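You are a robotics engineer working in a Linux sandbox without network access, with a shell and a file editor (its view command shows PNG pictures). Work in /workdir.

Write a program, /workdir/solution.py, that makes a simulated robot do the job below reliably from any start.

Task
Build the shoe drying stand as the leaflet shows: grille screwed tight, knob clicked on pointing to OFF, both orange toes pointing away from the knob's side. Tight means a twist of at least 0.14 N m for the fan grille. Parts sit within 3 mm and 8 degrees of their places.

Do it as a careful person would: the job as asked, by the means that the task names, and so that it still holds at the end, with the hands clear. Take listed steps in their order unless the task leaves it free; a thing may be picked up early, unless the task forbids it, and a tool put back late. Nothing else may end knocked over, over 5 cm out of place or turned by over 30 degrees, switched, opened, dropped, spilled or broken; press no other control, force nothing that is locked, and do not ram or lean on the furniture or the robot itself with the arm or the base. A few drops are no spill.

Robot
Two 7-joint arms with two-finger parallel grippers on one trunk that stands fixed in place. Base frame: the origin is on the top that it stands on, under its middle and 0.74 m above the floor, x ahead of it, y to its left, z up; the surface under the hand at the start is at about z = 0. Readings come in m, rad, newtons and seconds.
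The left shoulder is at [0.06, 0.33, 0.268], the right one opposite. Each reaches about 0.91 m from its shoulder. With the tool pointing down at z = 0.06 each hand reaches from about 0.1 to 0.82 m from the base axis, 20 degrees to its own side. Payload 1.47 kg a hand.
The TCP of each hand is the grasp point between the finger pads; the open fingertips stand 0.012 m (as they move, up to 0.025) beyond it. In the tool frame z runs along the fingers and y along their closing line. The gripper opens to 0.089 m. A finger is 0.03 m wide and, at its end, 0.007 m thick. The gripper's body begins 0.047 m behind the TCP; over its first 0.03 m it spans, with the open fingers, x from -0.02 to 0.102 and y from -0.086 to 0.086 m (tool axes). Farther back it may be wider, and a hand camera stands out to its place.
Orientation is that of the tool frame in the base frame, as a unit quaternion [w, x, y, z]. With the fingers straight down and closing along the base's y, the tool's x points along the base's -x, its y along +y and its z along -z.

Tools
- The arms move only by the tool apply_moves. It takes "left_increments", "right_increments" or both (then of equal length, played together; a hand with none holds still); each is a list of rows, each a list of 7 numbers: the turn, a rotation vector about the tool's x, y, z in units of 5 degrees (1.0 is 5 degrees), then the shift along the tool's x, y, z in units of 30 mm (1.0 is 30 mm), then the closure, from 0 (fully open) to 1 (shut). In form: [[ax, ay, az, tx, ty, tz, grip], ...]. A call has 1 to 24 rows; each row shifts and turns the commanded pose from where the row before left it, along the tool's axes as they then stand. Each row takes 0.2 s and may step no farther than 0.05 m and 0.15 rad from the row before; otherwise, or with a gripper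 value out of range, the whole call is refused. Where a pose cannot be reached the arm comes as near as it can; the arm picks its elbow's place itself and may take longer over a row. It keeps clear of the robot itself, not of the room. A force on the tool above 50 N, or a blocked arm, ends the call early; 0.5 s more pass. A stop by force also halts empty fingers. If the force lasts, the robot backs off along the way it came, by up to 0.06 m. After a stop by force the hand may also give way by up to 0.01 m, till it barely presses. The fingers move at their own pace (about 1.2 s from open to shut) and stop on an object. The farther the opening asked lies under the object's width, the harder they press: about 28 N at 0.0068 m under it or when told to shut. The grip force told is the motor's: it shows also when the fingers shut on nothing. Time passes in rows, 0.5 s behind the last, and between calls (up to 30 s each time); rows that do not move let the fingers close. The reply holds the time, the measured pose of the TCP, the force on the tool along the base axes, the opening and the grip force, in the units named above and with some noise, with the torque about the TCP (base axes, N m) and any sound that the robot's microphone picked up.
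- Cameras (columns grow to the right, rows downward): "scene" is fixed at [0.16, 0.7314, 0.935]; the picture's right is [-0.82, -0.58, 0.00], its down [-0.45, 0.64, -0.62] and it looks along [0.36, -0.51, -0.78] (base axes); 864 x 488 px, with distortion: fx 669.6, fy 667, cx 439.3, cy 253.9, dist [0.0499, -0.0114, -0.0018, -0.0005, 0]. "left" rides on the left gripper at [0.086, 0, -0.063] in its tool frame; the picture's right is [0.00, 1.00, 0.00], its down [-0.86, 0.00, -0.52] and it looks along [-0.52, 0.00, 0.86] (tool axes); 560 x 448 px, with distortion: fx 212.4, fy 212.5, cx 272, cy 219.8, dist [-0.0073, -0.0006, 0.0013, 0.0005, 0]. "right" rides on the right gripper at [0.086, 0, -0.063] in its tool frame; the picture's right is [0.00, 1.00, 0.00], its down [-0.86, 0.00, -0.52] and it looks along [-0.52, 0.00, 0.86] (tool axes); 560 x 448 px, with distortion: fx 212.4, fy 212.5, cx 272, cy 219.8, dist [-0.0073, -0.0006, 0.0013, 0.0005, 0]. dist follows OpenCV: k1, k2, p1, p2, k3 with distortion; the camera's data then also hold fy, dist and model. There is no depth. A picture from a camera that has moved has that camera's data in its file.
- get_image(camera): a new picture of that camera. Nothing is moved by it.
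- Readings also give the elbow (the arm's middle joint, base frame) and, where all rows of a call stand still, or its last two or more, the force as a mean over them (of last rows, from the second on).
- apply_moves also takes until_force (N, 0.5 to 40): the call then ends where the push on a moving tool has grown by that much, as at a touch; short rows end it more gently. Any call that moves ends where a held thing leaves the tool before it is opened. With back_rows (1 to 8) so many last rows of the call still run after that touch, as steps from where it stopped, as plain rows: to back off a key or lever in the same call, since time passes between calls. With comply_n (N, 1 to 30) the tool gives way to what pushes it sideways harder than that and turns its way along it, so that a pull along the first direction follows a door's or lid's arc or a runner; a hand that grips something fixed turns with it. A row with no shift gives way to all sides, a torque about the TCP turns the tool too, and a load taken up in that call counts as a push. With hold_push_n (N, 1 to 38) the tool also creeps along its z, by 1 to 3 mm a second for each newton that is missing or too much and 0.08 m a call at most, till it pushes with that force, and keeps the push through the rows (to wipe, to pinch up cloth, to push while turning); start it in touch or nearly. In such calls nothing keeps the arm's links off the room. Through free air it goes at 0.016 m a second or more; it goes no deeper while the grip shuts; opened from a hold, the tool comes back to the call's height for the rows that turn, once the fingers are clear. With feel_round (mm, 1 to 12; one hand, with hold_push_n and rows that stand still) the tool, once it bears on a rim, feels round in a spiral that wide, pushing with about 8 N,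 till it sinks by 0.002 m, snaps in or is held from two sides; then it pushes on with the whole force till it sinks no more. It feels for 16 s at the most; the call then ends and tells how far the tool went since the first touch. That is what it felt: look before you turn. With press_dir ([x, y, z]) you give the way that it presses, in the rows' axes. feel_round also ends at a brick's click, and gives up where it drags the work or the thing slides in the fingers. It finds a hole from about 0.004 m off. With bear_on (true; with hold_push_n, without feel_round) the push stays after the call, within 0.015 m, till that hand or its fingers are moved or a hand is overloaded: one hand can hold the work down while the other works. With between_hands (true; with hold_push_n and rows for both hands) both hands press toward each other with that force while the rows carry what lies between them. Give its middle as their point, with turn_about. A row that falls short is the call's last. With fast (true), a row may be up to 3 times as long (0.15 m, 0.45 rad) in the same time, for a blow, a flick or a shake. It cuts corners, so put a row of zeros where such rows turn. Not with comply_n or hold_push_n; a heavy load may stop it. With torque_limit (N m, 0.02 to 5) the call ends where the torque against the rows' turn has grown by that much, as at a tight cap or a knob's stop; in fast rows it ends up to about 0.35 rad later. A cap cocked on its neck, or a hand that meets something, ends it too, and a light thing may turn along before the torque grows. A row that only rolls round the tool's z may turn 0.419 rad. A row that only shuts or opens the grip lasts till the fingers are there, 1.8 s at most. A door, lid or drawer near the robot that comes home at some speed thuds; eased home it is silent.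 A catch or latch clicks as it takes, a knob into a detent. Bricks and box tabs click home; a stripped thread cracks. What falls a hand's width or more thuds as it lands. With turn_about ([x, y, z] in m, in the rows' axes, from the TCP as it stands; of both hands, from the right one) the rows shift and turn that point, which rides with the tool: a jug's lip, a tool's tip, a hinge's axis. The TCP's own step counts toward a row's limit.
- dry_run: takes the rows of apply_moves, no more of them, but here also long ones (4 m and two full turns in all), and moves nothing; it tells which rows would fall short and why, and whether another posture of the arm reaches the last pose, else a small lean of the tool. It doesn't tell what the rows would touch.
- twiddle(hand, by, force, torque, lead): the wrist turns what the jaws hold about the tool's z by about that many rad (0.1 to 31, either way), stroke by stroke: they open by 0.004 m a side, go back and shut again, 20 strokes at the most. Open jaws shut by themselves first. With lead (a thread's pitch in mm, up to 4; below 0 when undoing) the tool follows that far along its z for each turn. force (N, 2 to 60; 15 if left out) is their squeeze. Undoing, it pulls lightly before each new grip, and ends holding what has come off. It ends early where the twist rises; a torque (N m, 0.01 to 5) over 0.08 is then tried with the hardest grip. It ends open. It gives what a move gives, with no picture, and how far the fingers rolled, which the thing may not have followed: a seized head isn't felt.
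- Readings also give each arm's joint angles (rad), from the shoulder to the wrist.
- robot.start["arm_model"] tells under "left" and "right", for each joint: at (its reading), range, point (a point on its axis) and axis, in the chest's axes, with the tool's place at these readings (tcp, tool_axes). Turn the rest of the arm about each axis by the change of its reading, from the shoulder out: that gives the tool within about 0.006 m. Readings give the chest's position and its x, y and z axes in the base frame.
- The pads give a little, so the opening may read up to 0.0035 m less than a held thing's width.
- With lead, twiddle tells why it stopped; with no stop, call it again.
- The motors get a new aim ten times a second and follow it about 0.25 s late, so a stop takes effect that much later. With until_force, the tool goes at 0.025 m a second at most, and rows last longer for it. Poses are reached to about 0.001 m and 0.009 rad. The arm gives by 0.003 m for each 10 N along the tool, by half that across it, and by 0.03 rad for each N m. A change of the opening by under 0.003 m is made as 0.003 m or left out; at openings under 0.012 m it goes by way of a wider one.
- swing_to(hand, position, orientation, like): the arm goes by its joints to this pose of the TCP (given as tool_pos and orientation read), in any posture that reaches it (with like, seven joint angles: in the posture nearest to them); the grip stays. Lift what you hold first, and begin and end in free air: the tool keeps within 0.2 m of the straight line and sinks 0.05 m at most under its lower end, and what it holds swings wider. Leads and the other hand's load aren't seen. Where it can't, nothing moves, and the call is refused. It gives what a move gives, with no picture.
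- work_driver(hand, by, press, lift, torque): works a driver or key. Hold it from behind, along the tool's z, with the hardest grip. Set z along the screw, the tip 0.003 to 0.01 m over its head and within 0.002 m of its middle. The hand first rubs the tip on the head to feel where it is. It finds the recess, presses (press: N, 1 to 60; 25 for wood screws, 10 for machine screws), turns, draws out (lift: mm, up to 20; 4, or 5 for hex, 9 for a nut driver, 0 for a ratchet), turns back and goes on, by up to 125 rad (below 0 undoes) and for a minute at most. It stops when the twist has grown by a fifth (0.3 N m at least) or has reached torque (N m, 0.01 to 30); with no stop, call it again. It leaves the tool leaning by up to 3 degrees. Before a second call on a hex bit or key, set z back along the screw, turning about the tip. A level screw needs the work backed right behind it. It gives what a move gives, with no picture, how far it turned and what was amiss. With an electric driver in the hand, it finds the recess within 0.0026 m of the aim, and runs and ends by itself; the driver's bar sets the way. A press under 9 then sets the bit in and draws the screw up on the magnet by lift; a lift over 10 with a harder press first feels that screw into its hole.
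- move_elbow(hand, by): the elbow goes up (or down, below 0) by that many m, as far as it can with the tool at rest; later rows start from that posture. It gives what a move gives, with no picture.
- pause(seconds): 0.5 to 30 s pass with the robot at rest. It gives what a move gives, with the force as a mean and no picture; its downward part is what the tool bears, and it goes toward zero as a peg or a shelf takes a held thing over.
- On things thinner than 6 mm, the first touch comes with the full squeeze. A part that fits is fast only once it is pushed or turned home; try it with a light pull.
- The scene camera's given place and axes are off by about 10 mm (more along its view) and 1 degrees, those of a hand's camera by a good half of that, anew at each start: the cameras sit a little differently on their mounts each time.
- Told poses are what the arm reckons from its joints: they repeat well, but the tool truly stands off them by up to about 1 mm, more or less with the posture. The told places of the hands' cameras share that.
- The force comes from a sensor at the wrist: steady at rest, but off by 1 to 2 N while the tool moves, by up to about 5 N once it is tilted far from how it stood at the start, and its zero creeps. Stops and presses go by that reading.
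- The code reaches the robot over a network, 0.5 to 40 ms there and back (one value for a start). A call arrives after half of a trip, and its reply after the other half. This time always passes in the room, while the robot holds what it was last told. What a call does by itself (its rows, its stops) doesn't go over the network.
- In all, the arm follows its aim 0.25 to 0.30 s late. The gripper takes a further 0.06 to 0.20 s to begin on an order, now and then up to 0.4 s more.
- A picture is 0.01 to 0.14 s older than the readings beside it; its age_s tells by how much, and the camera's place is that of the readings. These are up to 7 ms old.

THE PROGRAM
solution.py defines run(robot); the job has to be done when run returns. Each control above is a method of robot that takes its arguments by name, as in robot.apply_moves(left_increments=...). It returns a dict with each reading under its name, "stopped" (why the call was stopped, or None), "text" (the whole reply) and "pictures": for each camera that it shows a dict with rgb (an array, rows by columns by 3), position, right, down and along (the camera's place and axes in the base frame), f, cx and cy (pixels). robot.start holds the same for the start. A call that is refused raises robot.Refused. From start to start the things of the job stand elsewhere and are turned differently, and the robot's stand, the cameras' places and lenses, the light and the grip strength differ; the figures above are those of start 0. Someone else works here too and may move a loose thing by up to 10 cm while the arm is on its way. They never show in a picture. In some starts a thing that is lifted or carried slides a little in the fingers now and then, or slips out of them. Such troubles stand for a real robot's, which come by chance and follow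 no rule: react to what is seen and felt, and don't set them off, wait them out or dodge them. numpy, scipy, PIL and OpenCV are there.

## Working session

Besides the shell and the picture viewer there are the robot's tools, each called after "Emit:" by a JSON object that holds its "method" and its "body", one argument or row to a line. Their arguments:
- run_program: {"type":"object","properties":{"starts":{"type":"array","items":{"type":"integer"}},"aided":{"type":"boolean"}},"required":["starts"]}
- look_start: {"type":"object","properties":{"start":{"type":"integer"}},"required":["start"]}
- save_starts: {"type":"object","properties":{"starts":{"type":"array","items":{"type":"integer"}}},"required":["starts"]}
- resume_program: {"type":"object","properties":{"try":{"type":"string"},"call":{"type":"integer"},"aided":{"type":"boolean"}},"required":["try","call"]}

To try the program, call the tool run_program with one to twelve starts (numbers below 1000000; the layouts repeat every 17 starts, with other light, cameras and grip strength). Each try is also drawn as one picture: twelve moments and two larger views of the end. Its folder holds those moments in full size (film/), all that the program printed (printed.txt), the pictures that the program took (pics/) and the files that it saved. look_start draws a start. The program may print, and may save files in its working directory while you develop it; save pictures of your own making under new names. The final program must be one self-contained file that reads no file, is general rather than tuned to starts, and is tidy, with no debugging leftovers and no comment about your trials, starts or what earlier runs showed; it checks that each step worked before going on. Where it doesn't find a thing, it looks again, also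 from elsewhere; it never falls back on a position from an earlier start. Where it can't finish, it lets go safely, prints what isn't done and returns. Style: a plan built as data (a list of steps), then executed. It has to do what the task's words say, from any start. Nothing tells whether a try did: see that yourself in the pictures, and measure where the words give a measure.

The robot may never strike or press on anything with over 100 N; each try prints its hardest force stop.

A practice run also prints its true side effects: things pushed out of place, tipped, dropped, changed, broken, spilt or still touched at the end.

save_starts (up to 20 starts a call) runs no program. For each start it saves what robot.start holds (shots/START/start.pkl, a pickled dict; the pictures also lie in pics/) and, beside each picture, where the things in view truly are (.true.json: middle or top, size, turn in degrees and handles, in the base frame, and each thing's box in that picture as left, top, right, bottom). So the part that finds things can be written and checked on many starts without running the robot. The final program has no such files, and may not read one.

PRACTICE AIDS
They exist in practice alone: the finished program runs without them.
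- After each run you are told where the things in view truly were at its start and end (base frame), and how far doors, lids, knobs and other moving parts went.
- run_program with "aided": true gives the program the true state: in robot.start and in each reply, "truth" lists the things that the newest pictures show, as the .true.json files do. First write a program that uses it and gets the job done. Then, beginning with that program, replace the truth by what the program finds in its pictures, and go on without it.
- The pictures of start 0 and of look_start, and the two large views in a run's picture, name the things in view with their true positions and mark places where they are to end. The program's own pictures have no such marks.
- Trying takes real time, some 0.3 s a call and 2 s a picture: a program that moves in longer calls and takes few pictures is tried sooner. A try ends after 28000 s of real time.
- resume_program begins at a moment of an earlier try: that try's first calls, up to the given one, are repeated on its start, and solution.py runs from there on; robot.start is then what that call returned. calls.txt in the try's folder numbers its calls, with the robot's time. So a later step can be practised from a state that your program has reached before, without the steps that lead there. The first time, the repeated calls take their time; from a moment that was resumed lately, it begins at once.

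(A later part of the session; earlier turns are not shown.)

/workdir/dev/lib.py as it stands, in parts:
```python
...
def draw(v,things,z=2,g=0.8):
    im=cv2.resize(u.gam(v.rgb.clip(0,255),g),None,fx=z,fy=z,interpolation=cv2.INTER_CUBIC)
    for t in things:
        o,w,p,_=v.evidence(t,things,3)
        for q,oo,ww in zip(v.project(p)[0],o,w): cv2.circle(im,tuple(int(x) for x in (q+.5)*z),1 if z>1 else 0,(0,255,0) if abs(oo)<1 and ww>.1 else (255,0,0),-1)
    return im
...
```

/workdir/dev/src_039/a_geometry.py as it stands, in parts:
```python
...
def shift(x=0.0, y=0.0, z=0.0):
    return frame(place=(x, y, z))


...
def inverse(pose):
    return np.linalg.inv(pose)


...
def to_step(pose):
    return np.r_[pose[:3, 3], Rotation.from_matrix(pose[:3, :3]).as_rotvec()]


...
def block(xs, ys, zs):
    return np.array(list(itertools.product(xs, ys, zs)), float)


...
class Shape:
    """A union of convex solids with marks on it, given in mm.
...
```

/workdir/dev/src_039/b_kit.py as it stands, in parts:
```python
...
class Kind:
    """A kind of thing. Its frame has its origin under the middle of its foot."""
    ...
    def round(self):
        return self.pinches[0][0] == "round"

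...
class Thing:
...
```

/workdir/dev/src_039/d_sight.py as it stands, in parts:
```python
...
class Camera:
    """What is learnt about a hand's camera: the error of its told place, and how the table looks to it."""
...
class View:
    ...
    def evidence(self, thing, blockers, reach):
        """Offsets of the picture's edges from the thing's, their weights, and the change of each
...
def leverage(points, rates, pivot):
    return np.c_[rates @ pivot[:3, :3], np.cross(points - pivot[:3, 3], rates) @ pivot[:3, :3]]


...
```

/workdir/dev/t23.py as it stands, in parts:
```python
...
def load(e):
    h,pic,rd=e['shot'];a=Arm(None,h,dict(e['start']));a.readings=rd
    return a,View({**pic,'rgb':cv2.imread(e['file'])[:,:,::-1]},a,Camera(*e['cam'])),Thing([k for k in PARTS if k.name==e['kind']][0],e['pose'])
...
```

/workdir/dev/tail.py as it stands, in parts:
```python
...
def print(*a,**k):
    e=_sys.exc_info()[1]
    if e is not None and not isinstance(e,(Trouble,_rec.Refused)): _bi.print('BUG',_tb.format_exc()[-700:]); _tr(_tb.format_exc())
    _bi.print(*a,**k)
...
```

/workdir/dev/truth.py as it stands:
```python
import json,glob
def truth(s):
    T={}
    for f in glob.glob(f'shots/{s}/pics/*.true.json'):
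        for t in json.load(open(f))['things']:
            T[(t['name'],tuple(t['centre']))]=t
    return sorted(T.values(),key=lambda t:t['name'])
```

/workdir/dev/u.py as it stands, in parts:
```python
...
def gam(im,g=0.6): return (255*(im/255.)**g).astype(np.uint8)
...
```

```bash
cd /workdir && cat src/a_geometry.py src/b_kit.py
```

```text
"""Builds the shoe drying stand.

The hand cameras find the base and the parts by fitting their shapes to the pictures. PLAN, at the end of this file,
lists the leaflet's steps. Each step checks its own result by sight, feel or sound; after any trouble the program
looks again and goes through the plan anew, skipping what is done.
"""
import collections
import contextlib
import functools
import itertools
from dataclasses import dataclass, field, replace

import cv2
import numpy as np
from scipy import ndimage
from scipy.spatial import ConvexHull
from scipy.spatial.transform import Rotation

MM = 0.001
HANDS = ("left", "right")


# ---------------------------------------------------------------- geometry

def frame(rotation=np.eye(3), place=(0, 0, 0)):
    pose = np.eye(4)
    pose[:3, :3], pose[:3, 3] = rotation, place
    return pose


def shift(x=0.0, y=0.0, z=0.0):
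    return frame(place=(x, y, z))


def turn(axis, degrees):
    i = "xyz".index(axis)
    j, k = (i + 1) % 3, (i + 2) % 3
    pose = np.eye(4)
    pose[j, j] = pose[k, k] = np.cos(np.radians(degrees))
    pose[k, j] = np.sin(np.radians(degrees))
    pose[j, k] = -pose[k, j]
    return pose


def inverse(pose):
    return np.linalg.inv(pose)


def apply(pose, points):
    return np.asarray(points) @ pose[:3, :3].T + pose[:3, 3]


def spin(vectors):
    """Rotation matrices for rotation vectors."""
    vectors = np.array(vectors, float)
    return Rotation.from_rotvec(vectors.reshape(-1, 3)).as_matrix().reshape(vectors.shape + (3,))


def from_step(step):
    """The pose made of a shift and a rotation vector (six numbers)."""
    return frame(spin(step[3:]), step[:3])


def to_step(pose):
    return np.r_[pose[:3, 3], Rotation.from_matrix(pose[:3, :3]).as_rotvec()]


def gap(a, b):
    """Distance (m) and angle (degrees) between two poses."""
    step = to_step(inverse(a) @ b)
    return np.linalg.norm(step[:3]), np.degrees(np.linalg.norm(step[3:]))


def apart(a, b):
    """The distance between two places, seen from above."""
    return np.linalg.norm((a - b)[:2])


def blend(a, b, share):
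    return a @ from_step(to_step(inverse(a) @ b) * share)


def heading(pose):
    return np.degrees(np.arctan2(pose[1, 0], pose[0, 0]))


def wrap(degrees, period=360):
    return (degrees + period / 2) % period - period / 2


def unit(vectors):
    return vectors / (np.linalg.norm(vectors, axis=-1, keepdims=True) + 1e-12)


def dot(a, b):
    return np.einsum("...i,...i->...", a, b)


def outline(half_x, half_y, radius, z, at=(0, 0), steps=4):
    """A level rectangle with round corners, counterclockwise."""
    points = []
    for corner, (sx, sy) in enumerate([(1, 1), (-1, 1), (-1, -1), (1, -1)]):
        for angle in (corner + np.linspace(0, 1, steps)) * np.pi / 2:
            points.append((at[0] + sx * (half_x - radius) + radius * np.cos(angle),
                           at[1] + sy * (half_y - radius) + radius * np.sin(angle), z))
    return np.array(points)


def circle(radius, z, at=(0, 0), steps=32):
    angle = np.arange(steps) * 2 * np.pi / steps
    return np.c_[at[0] + radius * np.cos(angle), at[1] + radius * np.sin(angle), np.full(steps, z)]


def prism(half_x, half_y, radius, bottom, top, bevel, at=(0, 0)):
    """A block with round upright edges and a bevel round its top."""
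    return np.vstack([outline(half_x, half_y, radius, bottom, at),
                      outline(half_x, half_y, radius, top - bevel, at),
                      outline(half_x - bevel, half_y - bevel, max(radius - bevel, radius / 4), top, at)])


def drum(radius, bottom, top, at=(0, 0), steps=32):
    return np.vstack([circle(radius, bottom, at, steps), circle(radius, top, at, steps)])


def block(xs, ys, zs):
    return np.array(list(itertools.product(xs, ys, zs)), float)


def slab(profile, half, bevel, axis):
    """A convex counterclockwise profile (across, up), drawn out along x or y, with bevelled rims."""
    profile = np.array(profile, float)
    along = unit(np.roll(profile, -1, 0) - profile)
    inward = np.c_[-along[:, 1], along[:, 0]]
    before = np.roll(inward, 1, 0)
    inner = profile + bevel * (inward + before) / (1 + dot(inward, before))[:, None]
    layers = [(inner, -half), (profile, bevel - half), (profile, half - bevel), (inner, half)]
    points = np.vstack([np.c_[np.full(len(rim), offset), rim] for rim, offset in layers])
    return points if axis == "x" else points[:, [1, 0, 2]]


class Shape:
    """A union of convex solids with marks on it, given in mm.

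    A mark is a flat loop of points with the dark side on its left, seen from outside,
    and a sign: 1 if the loop is dark within, -1 if it is light within.
    """

    def __init__(self, solids, marks=()):
        self.solids = [np.asarray(solid, float) * MM for solid in solids]
        loops = [np.asarray(loop, float) * MM for loop, _ in marks]
        self.points = np.vstack(self.solids + loops)
        self.middles = np.array([(solid.min(0) + solid.max(0)) / 2 for solid in self.solids])
        self.radii = np.array([np.linalg.norm(solid - middle, axis=1).max()
                               for solid, middle in zip(self.solids, self.middles)])
        self.middle = (self.points.min(0) + self.points.max(0)) / 2
        self.radius = np.linalg.norm(self.points - self.middle, axis=1).max()
        self.planes, edges, first = [], [], 0
        for number, solid in enumerate(self.solids):
            hull = ConvexHull(solid)
            self.planes.append(np.unique(hull.equations.round(6) + 0.0, axis=0))
            for face, corner in np.ndindex(hull.neighbors.shape):
                other = hull.neighbors[face, corner]
                one, two = hull.equations[face, :3], hull.equations[other, :3]
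                if face < other and one @ two < 1 - 1e-9:
                    ends = np.delete(hull.simplices[face], corner) + first
                    edges.append((ends, one, two, unit(one + two), number))
            first += len(solid)
        for loop, (_, sign) in zip(loops, marks):
            following = np.roll(loop, -1, 0)
            normal = unit(np.cross(loop, following).sum(0))
            for i, along in enumerate(unit(following - loop)):
                ends = np.array([i, (i + 1) % len(loop)]) + first
                edges.append((ends, normal, -normal, sign * np.cross(along, normal), -1))
            first += len(loop)
        self.ends, self.face, self.other_face, self.outward, self.owner = map(np.array, zip(*edges))

    def cloud(self):
        """Points all over the surface, closer together on small solids."""
        points = []
        for solid, radius in zip(self.solids, self.radii):
            spacing = np.clip(radius / 7, 0.004, 0.012)
            for corners in solid[ConvexHull(solid).simplices]:
                count = int(np.ptp(corners, axis=0).max() / spacing) + 1
                shares = np.array([(i, j, count - i - j) for i in range(count + 1) for j in range(count + 1 - i)])
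                points.append(shares @ corners / count)
        points = np.vstack(points)
        return points[np.unique((points / 0.003).round(), axis=0, return_index=True)[1]]

    def inner(self):
        """A few points that lie a little under the surface."""
        points = self.cloud[np.random.default_rng(0).choice(len(self.cloud), 60)]
        return points + unit(self.middle - points) * (0.003 + self.radius / 25)

    def distance(self, points):
        """A lower bound on the distance of each point from the shape; below zero within it."""
        return np.min([(points @ planes[:, :3].T + planes[:, 3]).max(1) for planes in self.planes], axis=0)

    def hits(self, eyes, rays, swell=0.0):
        """Where each ray enters each solid, in lengths of the ray (inf for a miss)."""
        eyes, rays = np.broadcast_arrays(eyes, rays)
        result = np.full((len(self.solids), len(rays)), np.inf)
        to_middles = self.middles[:, None] - eyes
        ahead = np.maximum(dot(to_middles, unit(rays)), 0)
        near = dot(to_middles, to_middles) - ahead ** 2 < (self.radii[:, None] + swell) ** 2
        for number in np.flatnonzero(near.any(1)):
            normals, offsets = self.planes[number][:, :3].T, self.planes[number][:, 3]
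            rate = rays[near[number]] @ normals + 1e-12
            at = (swell - eyes[near[number]] @ normals - offsets) / rate
            enter = np.where(rate < 0, at, 0).max(1)
            leave = np.where(rate > 0, at, np.inf).min(1)
            result[number, near[number]] = np.where(enter < leave, enter, np.inf)
        return result


# ---------------------------------------------------------------- the kit (sizes in mm)

@dataclass(eq=False)
class Kind:
    """A kind of thing. Its frame has its origin under the middle of its foot."""
    name: str
    shape: Shape
    colour: str = None
    period: int = 360       # the turn after which it is the same again; 0 if it is round
    pinches: tuple = ()     # (closing axes, point between the pads, width); the first is the one for mounting
    topples: tuple = ()     # turns into the other poses in which it can lie, the easiest to right first
    spots: tuple = ()       # (point, colour) where it shows another colour
    on_side: Shape = None   # its shape with the marks that show only while it lies on its side
    close_up: Shape = None  # its shape with the marks that show only from close by

    @property
    def round(self):
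        return self.pinches[0][0] == "round"

    def turns(self):
        """The turns about its axis after which it has the same outline."""
        return np.array([turn("z", angle) for angle in range(0, 360, 3 if self.round else self.period)])

    def rests(self):
        """Its poses on a level top, the upright one first."""
        turns = [np.eye(4)] + [turn(*topple) for topple in self.topples]
        return [shift(z=-apply(pose, np.vstack(self.shape.solids))[:, 2].min()) @ pose for pose in turns]


@dataclass(eq=False)
class Thing:
    kind: Kind
    pose: np.ndarray
    lost: bool = False

    @property
    def middle(self):
        return apply(self.pose, self.kind.shape.middle)

    @property
    def top(self):
        return apply(self.pose, self.kind.shape.points)[:, 2].max()

    @property
    def upright(self):
        return self.pose[2, 2] > 0.98


@dataclass(eq=False)
class Seat:
    """Where a part belongs, in the base's frame."""
    name: str
    kind: Kind
    place: tuple
    entry: float            # how far above its place the part meets the seat
    proud: float = 0        # how far above its place it stands till it is screwed or clicked home
    on: "Seat" = None

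    def pose(self, base):
        return base.pose @ shift(*np.array(self.place) * MM)


DECK = 52
REAR, FRONT = [(-62, 46), (62, 46)], [(-130, -40), (130, -40)]
HOUSING, SLOT, SHAFT = (0, -32), (-72, -36), (70, -45)


def base_shape():
    solids = [prism(160, 80, 7, 0, DECK, 4), drum(27, DECK, 78, HOUSING), prism(9.9, 28.8, 1, DECK, 72.7, 0.3, SLOT),
              drum(3, DECK, 63.7, SHAFT, 12)] + [prism(13, 13, 4, DECK, 68.6, 2.2, at) for at in REAR + FRONT]
    marks = [(outline(9.6, 9.6, 2, 68.6, at), 1) for at in REAR + FRONT]
    marks += [(circle(23.2, 78, HOUSING), 1), (circle(2.5, 74.4, HOUSING, 12), -1), (circle(2.7, 63.7, SHAFT, 12), -1),
              (outline(9.9, 28.8, 0.3, 72.7, SLOT, 2), -1), (outline(7.9, 26.8, 0.3, 72.7, SLOT, 2), 1)]
    return Shape(solids, marks)


def duct_shape(body):
    spigot = np.vstack([outline(13.4, 13.4, 4.5, body), outline(13.4, 13.4, 4.5, body + 14.3),
                        outline(11.6, 11.6, 2.7, body + 16.8)])
    return Shape([prism(17.1, 17.1, 5, 0, body, 0.1), spigot], [(outline(9.6, 9.6, 3, body + 16.8), 1)])


def nozzle_shape():
    toe = [(-17, 26), (16.6, 26), (45.6, 46.5), (40.8, 58.2), (-6.1, 57.8), (-16.2, 45.1)]
    return Shape([prism(17.2, 17.2, 5.5, 0, 26, 0.7), slab(toe, 17, 1.9, "x")],
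                 [(outline(11, 1.5, 0.2, 58.4, (0, 5.5 + 8 * i), 2), 1) for i in range(4)])


def both_faces(across, up, half, axis):
    """A dark upright rectangle on two opposite faces."""
    loop = np.array([(half, across[i], up[j]) for i, j in [(0, 0), (1, 0), (1, 1), (0, 1)]], float)
    return [(apply(turn("z", angle + (90 if axis == "y" else 0)), loop), 1) for angle in (0, 180)]


def paddle_shape():
    edge = [(15.7, 26), (25.5, 50.2), (18, 73.5), (9.6, 80)]
    blade = slab(edge + [(-x, z) for x, z in edge[::-1]], 8, 1.6, "y")
    slots = [mark for x in (-10, 0, 10) for mark in both_faces((x - 1.5, x + 1.5), (41.5, 66.5), 8, "y")]
    return Shape([prism(17, 17, 5.5, 0, 24.4, 0.7), blade], slots)


def bore(radius):
    """A dark hole in the underside. It is all that tells the two ends of some parts apart, so it counts thrice."""
    return [(circle(radius, 0, steps=12)[::-1], 1)] * 3


def fan_shape(lit_rim=False):
    facet = np.array([(21, -5.6, -0.4), (21, 5.6, -0.4), (21, 5.6, 2.4), (21, -5.6, 2.4)])
    rim = [(apply(turn("z", angle), facet), -1) for angle in range(0, 360, 30) if lit_rim]
    return Shape([drum(21.9, 0, 1.4), drum(20.2, 1.4, 14), drum(7.1, 14, 34.2)],
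                 [(circle(3.1, 34.2, steps=12), 1), (circle(7.1, 34.2), -1), *bore(3.1), *rim])


def grille_shape():
    rings = [(circle(26.5 - 3 * i, 22.3), (-1) ** i) for i in range(6)]
    return Shape([drum(30.1, 0, 22.2)], rings + [(circle(27, 0)[::-1], 1)])


def knob_shape():
    pointer = outline(1.3, 4.8, 0.1, 18.35, (0, 7.3), 2), -1
    return Shape([np.vstack([drum(14, 0, 16.9), circle(12.9, 18)])], [pointer, *bore(3.3)])


def filter_shape(lit_ends=False):
    bevel = np.array([(4.5, 25.3, 44.7), (-4.5, 25.3, 44.7), (-4.5, 23.8, 46.2), (4.5, 23.8, 46.2)])
    ends = [(apply(turn("z", angle), bevel), -1) for angle in (0, 180) if lit_ends]
    return Shape([prism(6, 25.3, 2, 0, 46, 1.5)], both_faces((-20.4, 20.4), (13.6, 32.3), 6, "x") + ends)


def leaflet_shape():
    lean = turn("x", 62)
    sheet = apply(lean, block((-210, 210), (0, 300), (-2, 0)))
    return Shape([sheet], [(apply(lean, outline(64, 32, 0.1, 0, (100, 44), 2)), 1)])


def fingertip(opening):
    """How far the fingertips stand beyond the TCP."""
    return np.sqrt(55 ** 2 - (opening / 2 - 9) ** 2) - 30


@functools.lru_cache(maxsize=None)
def hand_shape(opening):
    """The gripper with its linkage and wrist, in the tool's frame."""
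    y, tip = opening / 2, fingertip(opening)
    solids = [block((-20, 20), (-56, 56), (-47, -150)), block((-60, 38), (-45, 45), (-100, -160)),
              drum(46, -290, -160, steps=12)]
    for side in (1, -1):
        solids += [block((-15, 15), (side * y, side * (y + 7)), (tip, tip - 10)),
                   block((-16, 16), (side * y, side * (y + 13)), (tip - 7, tip - 42)),
                   np.vstack([block((-12, 12), (side * (y + 1), side * (y + 18)), (tip - 38,)),
                              block((-12, 12), (side * (y + 26),), (tip - 50,)),
                              block((-12, 12), (side * 10, side * (y + 42)), (tip - 70, tip - 78))])]
    return Shape(solids)


def duct(name, body, colour, *more_pinches):
    return Kind(name, duct_shape(body), colour, 90,
                pinches=[("xy", (0, 0, body - 12), 34), ("xy", (0, 0, 16), 34), *more_pinches],
                topples=[("x", 90), ("x", 180)], spots=[((0, 0, body + 16), "black")])


BASE = Kind("base", base_shape(), "black", pinches=[("round", (*HOUSING, 68), 53)])
BARE_DECK = Kind("deck", Shape([block((-154, 154), (-74, 74), (DECK - 1, DECK))]))
FITTINGS = Kind("fittings on the deck", Shape([solid / MM for solid in BASE.shape.solids[1:]]))
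LEAFLET = Kind("leaflet", leaflet_shape(), spots=[
    (apply(turn("x", 62), (x, y, 0)), colour) for x, y, colour in
    [(75, 68, "orange"), (125, 68, "orange"), (49, 28, "blue"), (152, 28, "blue"), (50, 58, "black"),
     (100, 60, "black"), (150, 58, "black"), (15, 45, "light"), (185, 45, "light"), (150, 92, "light")]])
WALL = Kind("wall behind the leaflet", Shape([block((-1500, 1500), (275, 700), (0, 900))]))
ROOM_TO_WORK = Kind("room to work", Shape([drum(140, 0, 10, steps=16)]))
COLUMN = Kind("column of the robot", Shape([drum(65, 0, 900, steps=16)]))

FAN = Kind("fan wheel", fan_shape(), "pale", 0, pinches=[("round", (0, 0, 33), 14), ("round", (0, 0, 14), 41)],
           topples=[("x", 90), ("x", 127)], spots=[((4, 0, 34), "white"), ((-4, 0, 34), "white")],
           on_side=fan_shape(lit_rim=True))
GRILLE = Kind("grille", grille_shape(), "grey", 0, topples=[("x", 90), ("x", 180)],
              pinches=[("round", (0, 0, 17), 60), ("round", (0, 0, 7), 60), ("z", (0, 0, 11), 22)])
KNOB = Kind("knob", knob_shape(), "orange", topples=[("x", 90), ("x", 180)],
            pinches=[("round", (0, 0, 16), 28), ("round", (0, 0, 5), 28), ("z", (0, 0, 9), 18)])
FILTER = Kind("filter", filter_shape(), "green", 180, topples=[("y", 90), ("x", 90)],
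              pinches=[("x", (0, 0, 38), 12), ("y", (0, 0, 32), 50), ("z", (0, 0, 23), 46)],
              close_up=filter_shape(lit_ends=True))
LONG_DUCT = duct("long duct", 80, "grey")
SHORT_DUCT = duct("short duct", 55, "white", ("z", (0, 0, 36), 72))
NOZZLE = Kind("nozzle", nozzle_shape(), "orange",
              pinches=[("x", (0, 3, 37), 34), ("y", (0, 14, 45), 62), ("y", (0, 0, 12), 34)],
              topples=[("x", -58.4), ("x", 92.4), ("y", 90), ("y", -90), ("x", 128.5), ("x", 180)])
PADDLE = Kind("paddle", paddle_shape(), "blue", 180,
              pinches=[("y", (0, 0, 57), 16), ("x", (0, 0, 48), 50), ("xy", (0, 0, 12), 34)],
              topples=[("x", 99.5), ("y", 80.5), ("x", 180)])
PARTS = {NOZZLE: 2, PADDLE: 2, FILTER: 1, KNOB: 1, LONG_DUCT: 4, GRILLE: 1, SHORT_DUCT: 2, FAN: 1}

FAN_SEAT = Seat("fan wheel", FAN, (*HOUSING, DECK), entry=24)
GRILLE_SEAT = Seat("grille", GRILLE, (*HOUSING, 71), entry=7, proud=6)
KNOB_SEAT = Seat("knob", KNOB, (*SHAFT, DECK), entry=13, proud=1.2)
FILTER_SEAT = Seat("filter", FILTER, (*SLOT, DECK), entry=21)
REAR_SEATS = [Seat("rear long duct", LONG_DUCT, (*at, DECK), entry=16) for at in REAR]
FRONT_SEATS = [Seat("front long duct", LONG_DUCT, (*at, DECK), entry=16) for at in FRONT]
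SHORT_SEATS = [Seat("short duct", SHORT_DUCT, (*seat.place[:2], DECK + 80), entry=16, on=seat) for seat in REAR_SEATS]
NOZZLE_SEATS = [Seat("nozzle", NOZZLE, (*seat.place[:2], DECK + 135), entry=16, on=seat) for seat in SHORT_SEATS]
PADDLE_SEATS = [Seat("paddle", PADDLE, (*seat.place[:2], DECK + 80), entry=16, on=seat) for seat in FRONT_SEATS]
SEATS = [FAN_SEAT, GRILLE_SEAT, KNOB_SEAT, FILTER_SEAT,
         *REAR_SEATS, *FRONT_SEATS, *SHORT_SEATS, *NOZZLE_SEATS, *PADDLE_SEATS]
```

```bash
cd /workdir && cat dev/t38.py dev/t37.py dev/t35.py dev/off.py dev/lib.py; ls runs | tail -30
```

```text
from lib import *
F=pickle.load(open('fingers.pkl','rb'));print(len(F))
# rectify onto the plane x=0.015 of the tool (the fingers' front face)
ims=[]
for f in F[:: len(F)//6][:6]:
    P=f['lens']@inverse(f['mount']@f['true'])[:3]
    z,y=np.mgrid[20:-40:-.15,-75:75:.15];p=apply(P,np.stack([0*y+15,y,z],-1)*MM);px=(p[...,:2]/p[...,2:]).astype(np.float32)
    im=u.gam(cv2.remap(f['rgb'].astype(np.float32),px,None,cv2.INTER_CUBIC).clip(0,255),.5).copy()
    for zz in range(-30,20,10): cv2.line(im,(0,int((20-zz)/.15)),(1000,int((20-zz)/.15)),(255,0,0) if zz==0 else (0,90,255),1)
    for yy in (-60,-50,-44.45,44.45,50,60): cv2.line(im,(int((yy+75)/.15),0),(int((yy+75)/.15),400),(0,200,0),1)
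    ims.append(im)
cv2.imwrite('/tmp/a.png',np.vstack([np.hstack(ims[i:i+2]) for i in (0,2,4)])[:,:,::-1])
from t35 import *
def one(d):
    cv2.setNumThreads(1);R=Run(d);out=[]
    if R.shots[0][3] is None or len(R.files)<30: return out
    for h in HANDS:
        c,k,sup=truecal(R,h,0)
        V=[R.view(p) for p in range(1,15) if R.shots[p-1][0]==h]
        out.append(dict(d=d,h=h,true=c,learnt=R.cams[h].correction,sup=sup,mount=inverse(V[0].gripper.pose)@V[0].told,lens=V[0].lens,rgb=np.median([v.rgb for v in V],0).astype(np.float16),op=R.arm(1 if h=='left' else 8).opening))
    return out
if __name__=='__main__':
    from multiprocessing import Pool
    ds=[os.path.basename(d) for pat in sys.argv[1:] for d in sorted(glob.glob('/workdir/runs/'+pat)) if os.path.exists(d+'/cams.pkl')]
    pickle.dump(sum(Pool(2).map(one,ds,1),[]),open('/workdir/dev/fingers.pkl','wb'))
from lib import *
S=np.array([1e3,1e3,1e3,57.3,57.3,57.3])
def truecal(R,h,focal,n=22):
    ps=[p for p in range(1,min(len(R.shots),70)+1) if R.shots[p-1][0]==h];ps=ps[:7]+ps[7:][::max(1,len(ps[7:])//(n-7))]
    cam=Camera(R.cams[h].correction.copy(),R.cams[h].table_colour);D=[]
    for p in ps:
        v=R.view(p);v.camera=cam
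        T=[t for t,tr in zip(R.things(p),[x for x in R.truth(p) if x['name'] in KIND]) if (tr.get('tilt') or 0)<2];D.append((v,T,v.lens.copy()))
    k=np.zeros(3)
    for reach in (6,5,4,3,3,2.5,2,2):
        A=np.zeros((9,9));b=np.zeros(9)
        for v,T,L in D:
            for t in T:
                o,w,pts,r=v.evidence(t,T,reach)
                if not len(o): continue
                w=w/(1+(4*o/reach)**2);loc=apply(inverse(v.pose),pts);rl=r@v.pose[:3,:3]
                J=np.c_[-leverage(pts,r,v.pose),dot(rl[:,:2],loc[:,:2]),rl[:,:2]*loc[:,2:]/v.focal]
                A+=J.T@(J*w[:,None]);b+=J.T@(o*w)
        m=6+focal;s=np.zeros(9);s[:m]=np.linalg.solve(A[:m,:m],b[:m]);cam.correction=cam.correction@from_step(s[:6]);k+=s[6:]
        for v,T,L in D:
            v.lens=L.copy();v.lens[[0,1],[0,1]]*=1+k[0];v.lens[:2,2]+=k[1:]
    sup=np.array([support(t,[v],T) for v,T,L in D for t in T])
    return cam.correction,k,sup[:,0]@sup[:,1]/sup[:,1].sum()
def one(d):
    cv2.setNumThreads(1);R=Run(d)
    for h in HANDS:
        s=f'{d} {h:5} learnt {to_step(R.cams[h].correction)*S}'
        for focal in 0,3:
            c,k,sup=truecal(R,h,focal);s+=f' | d {(to_step(inverse(R.cams[h].correction)@c)*S)[:3].round(1)} {sup:.2f}'
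        print(s,f'f {k[0]*100:.2f}% c {k[1:].round(1)}',flush=True)
if __name__=='__main__':
    from multiprocessing import Pool
    ds=[os.path.basename(d) for pat in sys.argv[1:] for d in sorted(glob.glob('/workdir/runs/'+pat))]
    Pool(2).map(one,ds,1)
from lib import *
class FakeArm:
    def __init__(s,pose,opening): s.pose,s.opening=pose,opening
MOUNT=frame(Rotation.from_matrix(np.array([[0,1,0],[-.856,0,-.517],[-.517,0,.856]]).T).as_matrix(),[.086,0,-.063])
class Off:
    def __init__(s,d):
        s.d=d='/workdir/runs/'+d
        s.files=[f for f in sorted(glob.glob(d+'/pics/*.png'),key=lambda f:int(f.split('/')[-1].split('_')[0])) if not f.split('/')[-1].startswith('000')]
        s.cams={h:Camera() for h in HANDS}
    def view(s,p,opening=.0889):
        f=s.files[p-1];pic=json.load(open(f[:-4]+'.json'));h=f[:-4].split('_')[-1]
        C=frame(Rotation.from_matrix(np.array([pic['right'],pic['down'],pic['along']]).T).as_matrix(),pic['position'])
        return View({**pic,'rgb':cv2.imread(f)[:,:,::-1]},FakeArm(C@inverse(MOUNT),opening),s.cams[h])
    def bearings(s):
        V=[s.view(p) for p in range(1,15)]
        for c in s.cams.values(): c.table_colour=np.median([v.rgb[:220:4,::4] for v in V if v.camera is c],axis=(0,1,2))
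        W=Builder.__new__(Builder);W.scene=Scene([]);W.vouched=set();W.hold=None;W.survey=lambda:V
        W.get_bearings();s.W=W;return W
import sys,glob,pickle,json,time,os;sys.path.insert(0,'/workdir/dev')
import u
from truth import truth
for _f in sorted(glob.glob('/workdir/src/*.py')): exec(compile(open(_f).read(),_f,'exec'))
np.set_printoptions(suppress=True,precision=2,linewidth=170)
KIND={'drying stand base':BASE,'long air duct':LONG_DUCT,'short air duct':SHORT_DUCT,'shoe nozzle':NOZZLE,'glove paddle':PADDLE,'odor filter':FILTER,'timer knob':KNOB,'fan grille':GRILLE,'fan wheel':FAN}
def true_things(s):
    return [Thing(KIND[t['name']],shift(*t['centre'][:2])@turn('z',t['yaw'])@shift(0,-0.0145 if t['name']=='shoe nozzle' else 0)) for t in truth(s%17)]
def start_of(s):
    d=glob.glob(f'/workdir/runs/01[012]_start{s}')[0];st=pickle.load(open(d+'/log.pkl','rb'))[0]['start']
    st['pictures']={h:json.load(open(d+f'/pics/000_{h}.json')) for h in HANDS};return st
def load_survey(s,mounts=None):
    d=glob.glob(f'/workdir/runs/01[012]_start{s}')[0];L=pickle.load(open(d+'/log.pkl','rb'));st=start_of(s)
    fs=[f for f in sorted(glob.glob(d+'/pics/*.png')) if not f.split('/')[-1].startswith('000') and 'scene' not in f]
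    C={h:Camera(mounts[h].copy() if mounts else np.eye(4)) for h in HANDS};V=[]
    for f,l in zip(fs,[l for l in L if l['tag']=='view']):
        V.append(View({**l['pic'],'rgb':cv2.imread(f)[:,:,::-1]},Arm(None,l['hand'],{**st,**l['read']}),C[l['hand']]))
    for c in C.values(): c.table_colour=np.median(np.vstack([v.rgb[:220:4,::4].reshape(-1,3) for v in V if v.camera is c]),0)
    return V
def draw(v,things,z=2,g=0.8):
    im=cv2.resize(u.gam(v.rgb.clip(0,255),g),None,fx=z,fy=z,interpolation=cv2.INTER_CUBIC)
    for t in things:
        o,w,p,_=v.evidence(t,things,3)
        for q,oo,ww in zip(v.project(p)[0],o,w): cv2.circle(im,tuple(int(x) for x in (q+.5)*z),1 if z>1 else 0,(0,255,0) if abs(oo)<1 and ww>.1 else (255,0,0),-1)
    return im
def perr(a,b):
    p=a.kind.period;return np.r_[(a.pose[:2,3]-b.pose[:2,3])*1000,wrap(heading(a.pose)-heading(b.pose),p) if p else 0]
class Run:
    def __init__(s,d):
        s.d=d=glob.glob(f'/workdir/runs/{d}*')[0];s.start,s.L=pickle.load(open(d+'/rec.pkl','rb'))
        s.cams={h:Camera(*c) for h,c in pickle.load(open(d+'/cams.pkl','rb')).items()}
        s.files=[f for f in sorted(glob.glob(d+'/pics/*.png'),key=lambda f:int(f.split('/')[-1].split('_')[0])) if not f.split('/')[-1].startswith('000')]
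        s.shots=[];rd=dict(s.start);pics=rd['pictures']
        for n,kw,r in s.L:
            if isinstance(r,str): continue
            rd={**rd,**r}
            if n=='get_image': s.shots.append((kw['camera'],r['pictures'][kw['camera']],{**rd,'pictures':pics},r.get('truth')))
    def arm(s,p):
        h,pic,rd,_=s.shots[p-1];a=Arm(None,h,dict(s.start));a.readings=rd;return a
    def view(s,p):
        h,pic,rd,_=s.shots[p-1]
        return View({**pic,'rgb':cv2.imread(s.files[p-1])[:,:,::-1]},s.arm(p),s.cams[h])
    def truth(s,p,kind=None): return [t for t in s.shots[p-1][3] if kind is None or KIND.get(t['name']) is kind]
    def things(s,p,kind=None):
        out=[]
        for t in s.truth(p,kind):
            k=KIND.get(t['name'])
            if k:
                L=np.vstack(k.shape.solids);out.append(Thing(k,shift(*t['centre'])@turn('z',t['yaw'])@shift(*-(L.min(0)+L.max(0))/2)))
        return out
def crop(v,t,r=40,z=6,others=(),g=.8):
    c=v.project(t.middle)[0];x0,y0=np.clip(c.astype(int)-r,0,np.array(v.size)-2*r)
    im=cv2.resize(u.gam(v.rgb[y0:y0+2*r,x0:x0+2*r],g),None,fx=z,fy=z,interpolation=cv2.INTER_CUBIC)
    for q in v.project(v.contour(t,list(others),1.5)[0])[0]: cv2.circle(im,tuple(int(x) for x in (q-[x0,y0]+.5)*z),1,(0,255,0),-1)
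    return im
def nearest(R,p,kind):
    a=R.arm(p);T=R.things(p,kind);return min(T,key=lambda t:np.linalg.norm((t.middle-a.pose[:3,3])*[1,1,.3])) if T else None
041_start64
041_start65
041_start66
041_start67
041_start68
043_start132
043_start133
043_start134
043_start135
043_start136
043_start67
044_start137
044_start138
044_start139
044_start140
044_start141
044_start67
045_start139
046_start139
046_start140
046_start142
046_start143
046_start144
046_start145
047_start146
047_start147
047_start148
047_start149
047_start150
047_start151
```

```bash
cd /workdir/dev && cat > t39.py <<'EOF'
from lib import *
F=pickle.load(open('fingers.pkl','rb'));print(len(F))
f=F[3]
im=f['rgb'].astype(np.float32)
print(im.shape, f['op'])
c=im[200:448,80:480]
cv2.imwrite('/tmp/a.png',cv2.resize(u.gam(c.clip(0,255),.5),None,fx=4,fy=4,interpolation=cv2.INTER_CUBIC)[:,:,::-1])
S=np.array([1e3,1e3,1e3,57.3,57.3,57.3])
E=np.array([(to_step(f['mount']@f['learnt']@inverse(f['mount']@f['true']))*S) for f in F])
print('error of learnt at TCP: mean',E.mean(0),'sd',E.std(0),'max',abs(E).max(0))
EOF
python t39.py
```

```text
90
(448, 560, 3) 0.0888
error of learnt at TCP: mean [ 0.03  0.36 -0.88  0.03 -0.01  0.03] sd [0.45 0.52 0.59 0.06 0.08 0.09] max [1.22 1.95 3.03 0.18 0.22 0.33]
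```

View /tmp/a.png

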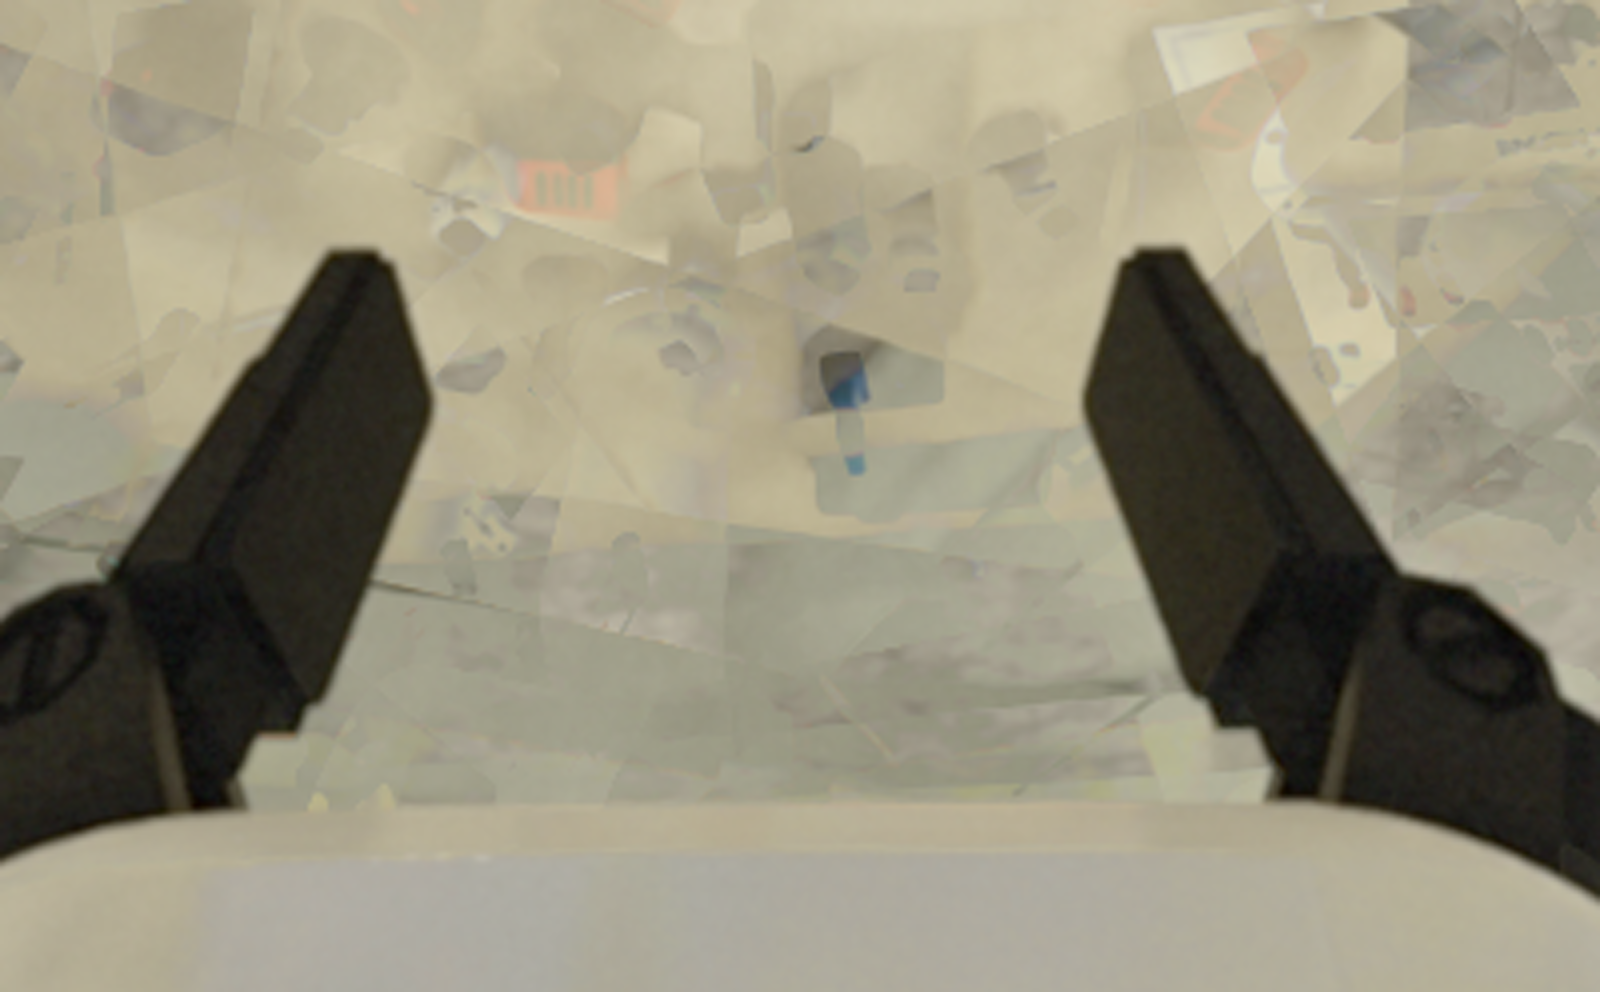

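```bash
cd /workdir/dev && cat > t40.py <<'EOF'
from lib import *
from scipy.optimize import least_squares
F=pickle.load(open('fingers.pkl','rb'))
S=np.array([1e3,1e3,1e3,57.3,57.3,57.3])
class V(View):
    def __init__(s,f,c):
        s.told=f['mount'];s.camera=Camera(c.copy());s.focal=f['lens'][0,0];s.lens=f['lens'];s.size=(560,448)
        r,g,b=cv2.split(f['rgb'].astype(np.float32));s.rgb=f['rgb']
        s.channels=cv2.merge([(r+g+b)/3,r-g,(r+g)/2-b]);s.kept_slopes={}
    def unhidden(s,p,b): return p[:,2]>-0.022
def kind(p):
    x0,x1,yi,yo,yo2,tip,st=p
    return Kind('f',Shape([b for sd in (1,-1) for b in (block((x0,x1),(sd*yi,sd*yo),(tip,st)),block((x0,x1),(sd*yi,sd*yo2),(st,-40)))]))
p0=np.array([-15,15,44.45,51.7,53,11,-4.])
if __name__=='__main__':
    f=F[3];v=V(f,f['true']);t=Thing(kind(p0),np.eye(4))
    im=draw(v,[t],4,.5)[800:,320:1920]
    cv2.imwrite('/tmp/a.png',im[:,:,::-1])
    # mean offsets per point cluster
    P=[];O=[]
    for f in F:
        v=V(f,f['true']);o,w,pts,r=v.evidence(t,[],5)
        P.append(pts);O.append(np.c_[o/np.linalg.norm(r,axis=1)*1000,w])
    P=np.vstack(P)*1000;O=np.vstack(O)
    key=np.c_[(P[:,0]/8).round(),P[:,1].round(),(P[:,2]/6).round()]
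    for k in np.unique(key,axis=0):
        m=(key==k).all(1)
        if m.sum()>40: print(P[m].mean(0).round(1),m.sum(),'off mm',np.median(O[m,0]).round(2),'sd',O[m,0].std().round(2),'w',O[m,1].mean().round(2))
EOF
python t40.py
```

```text
[-15.  -44.4 -21.5] 63 off mm -0.35 sd 0.42 w 1.0
[-15.  -44.5 -18. ] 364 off mm -0.32 sd 0.4 w 1.0
[-15.  -44.5 -12. ] 361 off mm -0.32 sd 0.4 w 1.0
[-14.9 -44.5  -5.8] 391 off mm -0.27 sd 0.41 w 1.0
[-15.  -44.5  -0. ] 309 off mm -0.35 sd 0.4 w 1.0
[-15.  -44.5   6. ] 305 off mm -0.36 sd 0.4 w 1.0
[-14.2 -44.5  10.6] 233 off mm -0.49 sd 0.45 w 1.0
[-15.   44.4 -21.5] 64 off mm -0.42 sd 0.38 w 1.0
[-15.   44.5 -18. ] 361 off mm -0.42 sd 0.4 w 1.0
[-15.   44.5 -12. ] 362 off mm -0.42 sd 0.4 w 1.0
[-14.9  44.5  -5.8] 399 off mm -0.41 sd 0.41 w 1.0
[-15.   44.5  -0. ] 305 off mm -0.41 sd 0.41 w 1.0
[-15.   44.5   6. ] 306 off mm -0.42 sd 0.41 w 1.0
[-14.1  44.5  10.6] 242 off mm -0.59 sd 0.45 w 1.0
[ -8.1 -44.5  11. ] 358 off mm -0.21 sd 0.4 w 1.0
[-7.9 44.5 11. ] 357 off mm -0.32 sd 0.42 w 1.0
[ -0.  -44.5  11. ] 358 off mm -0.17 sd 0.41 w 1.0
[ 0.1 44.5 11. ] 357 off mm -0.29 sd 0.42 w 1.0
[  8.  -44.5  11. ] 358 off mm -0.16 sd 0.4 w 1.0
[ 8.1 44.5 11. ] 360 off mm -0.29 sd 0.43 w 1.0
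[ 15.  -53.  -21.5] 69 off mm 0.05 sd 0.56 w 1.0
[ 15. -53. -18.] 422 off mm 0.12 sd 0.56 w 1.0
[ 15. -53. -12.] 421 off mm 0.07 sd 0.55 w 1.0
[ 15.  -53.   -6.3] 381 off mm -0.14 sd 0.57 w 1.0
[ 15.  -51.9  -3.8] 130 off mm 0.34 sd 0.54 w 1.0
[ 15.  -51.7   0. ] 336 off mm 0.36 sd 0.43 w 1.0
[ 15.  -51.7   6. ] 332 off mm 0.35 sd 0.42 w 1.0
[ 15.  -51.7  10.1] 118 off mm 0.16 sd 0.43 w 1.0
[ 15. -51.  11.] 70 off mm -0.2 sd 0.31 w 1.0
[ 15. -50.  11.] 47 off mm -0.17 sd 0.32 w 1.0
[ 15.  -49.1  11. ] 68 off mm -0.16 sd 0.3 w 1.0
[ 15.  -47.9  11. ] 65 off mm -0.19 sd 0.36 w 1.0
[ 15. -47.  11.] 51 off mm -0.19 sd 0.29 w 1.0
[ 15. -46.  11.] 71 off mm -0.37 sd 0.51 w 0.99
[ 15.  -44.9  11. ] 61 off mm -1.29 sd 0.52 w 0.99
[ 13.5 -44.5  11. ] 132 off mm -0.79 sd 0.55 w 1.0
[13.5 44.5 11. ] 131 off mm -1.04 sd 0.66 w 0.98
[15. 45. 11.] 58 off mm -1.36 sd 0.54 w 0.98
[15. 46. 11.] 66 off mm -0.41 sd 0.59 w 1.0
[15. 47. 11.] 57 off mm -0.22 sd 0.36 w 1.0
[15. 48. 11.] 61 off mm -0.19 sd 0.34 w 1.0
[15. 49. 11.] 65 off mm -0.14 sd 0.34 w 1.0
[15. 50. 11.] 55 off mm -0.18 sd 0.31 w 1.0
[15. 51. 11.] 64 off mm -0.15 sd 0.35 w 1.0
[15.  51.9 -3.7] 118 off mm 0.44 sd 0.52 w 1.0
[15.  51.7  0.1] 333 off mm 0.48 sd 0.39 w 1.0
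[15.  51.7  6. ] 329 off mm 0.48 sd 0.39 w 1.0
[15.  51.7 10.1] 119 off mm 0.23 sd 0.41 w 1.0
[ 15.   53.  -21.5] 72 off mm 0.21 sd 0.48 w 1.0
[ 15.  53. -18.] 420 off mm 0.25 sd 0.48 w 0.99
[ 15.  53. -12.] 420 off mm 0.22 sd 0.49 w 0.99
[15.  53.  -6.3] 386 off mm -0.02 sd 0.53 w 0.99
```

View /tmp/a.png

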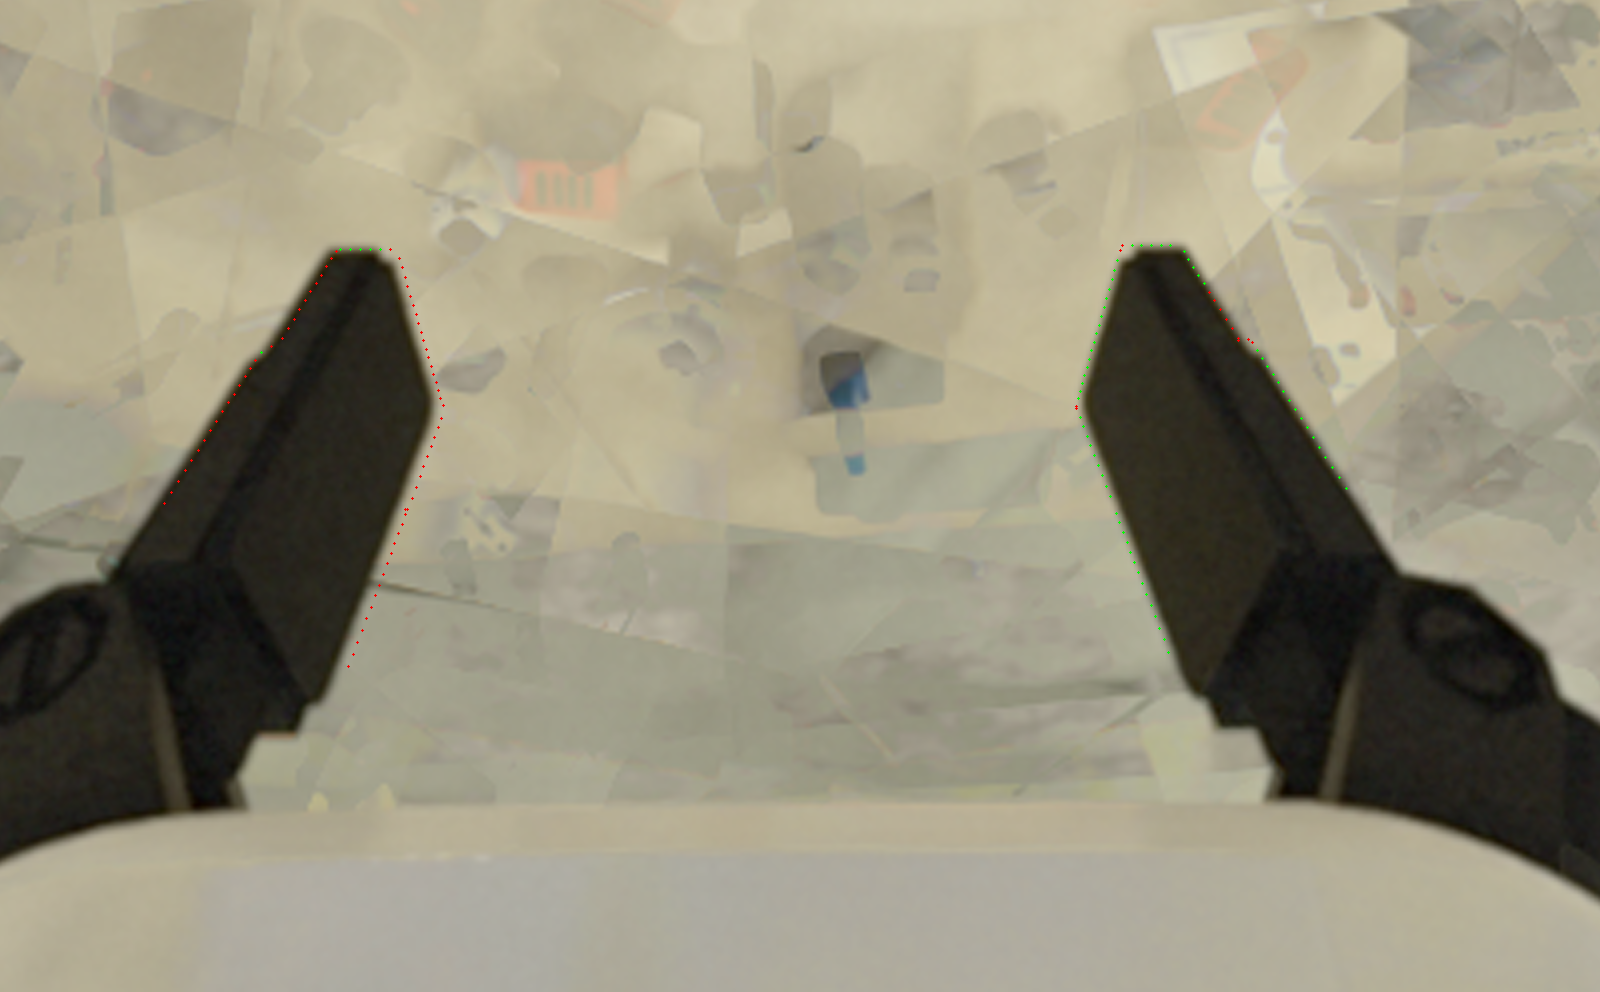

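```bash
cd /workdir/dev && cat > t41.py <<'EOF'
from t40 import *
def solve(f,t,c0):
    v=V(f,c0)
    for reach in (10,7,5,3,2):
        o,w,pts,r=v.evidence(t,[],reach);w=w/(1+(4*o/reach)**2)
        J=-leverage(pts,r,v.pose)[:,:3]
        s=np.linalg.solve(J.T@(J*w[:,None]),J.T@(o*w));v.camera.correction=v.camera.correction@shift(*s)
    return v.camera.correction,np.sqrt(np.average(o**2,weights=w))
def err(f,c): return (to_step(f['mount']@c@inverse(f['mount']@f['true']))*S)[:3]
EL=np.array([err(f,f['learnt']) for f in F])
print('learnt',EL.mean(0),EL.std(0),abs(EL).max(0))
for name,k in [('two',kind([-14.5,15,44.75,52.1,53.2,10.8,-5])),
   ('one',Kind('f',Shape([np.vstack([block((-14.5,15),(sd*44.75,sd*51.9),(10.8,)),block((-14.5,15),(sd*44.75,sd*54.3),(-40,))]) for sd in (1,-1)])))]:
    t=Thing(k,np.eye(4));R=[solve(f,t,f['learnt']) for f in F]
    E=np.array([err(f,c) for f,(c,_) in zip(F,R)])
    print(name,E.mean(0),E.std(0),abs(E).max(0),'resid',np.mean([r for _,r in R]).round(2),'corr',[np.corrcoef(E[:,i],EL[:,i])[0,1].round(2) for i in range(3)])
    for a in (.3,.5,.7): B=a*E+(1-a)*EL;print(' blend',a,B.mean(0),B.std(0),abs(B).max(0))
for i in np.argsort(EL[:,2])[:6]: print(F[i]['d'],F[i]['h'],EL[i],E[i])
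EOF
python t41.py
```

```text
learnt [ 0.03  0.36 -0.88] [0.45 0.52 0.59] [1.22 1.95 3.03]
two [ 0.06 -0.06 -0.1 ] [0.46 0.39 0.43] [1.63 1.15 1.59] resid 0.31 corr [np.float64(0.51), np.float64(0.74), np.float64(-0.17)]
 blend 0.3 [ 0.04  0.23 -0.65] [0.4  0.46 0.41] [1.12 1.71 2.04]
 blend 0.5 [ 0.04  0.15 -0.49] [0.4  0.43 0.34] [1.26 1.54 1.57]
 blend 0.7 [ 0.05  0.06 -0.34] [0.41 0.41 0.32] [1.41 1.38 1.43]
one [ 0.1  -0.06 -0.12] [0.45 0.39 0.43] [1.56 1.14 1.58] resid 0.31 corr [np.float64(0.5), np.float64(0.73), np.float64(-0.18)]
 blend 0.3 [ 0.05  0.23 -0.65] [0.4  0.46 0.41] [1.1  1.71 2.03]
 blend 0.5 [ 0.06  0.15 -0.5 ] [0.39 0.43 0.34] [1.23 1.54 1.57]
 blend 0.7 [ 0.08  0.07 -0.35] [0.4  0.4  0.32] [1.36 1.38 1.43]
047_start147 right [ 0.3   0.13 -3.03] [-0.54  0.47  0.31]
029_start114 right [ 0.32  0.82 -2.24] [ 0.1   0.11 -0.06]
046_start145 right [-0.1   0.05 -2.22] [-0.53  0.43  0.21]
029_start115 right [-0.9  -0.69 -2.09] [-1.56 -0.76  0.97]
043_start136 left [ 0.24  1.15 -1.92] [ 0.15  0.54 -1.22]
030_start123 left [-0.4   0.93 -1.78] [-0.2   0.13 -0.82]
```

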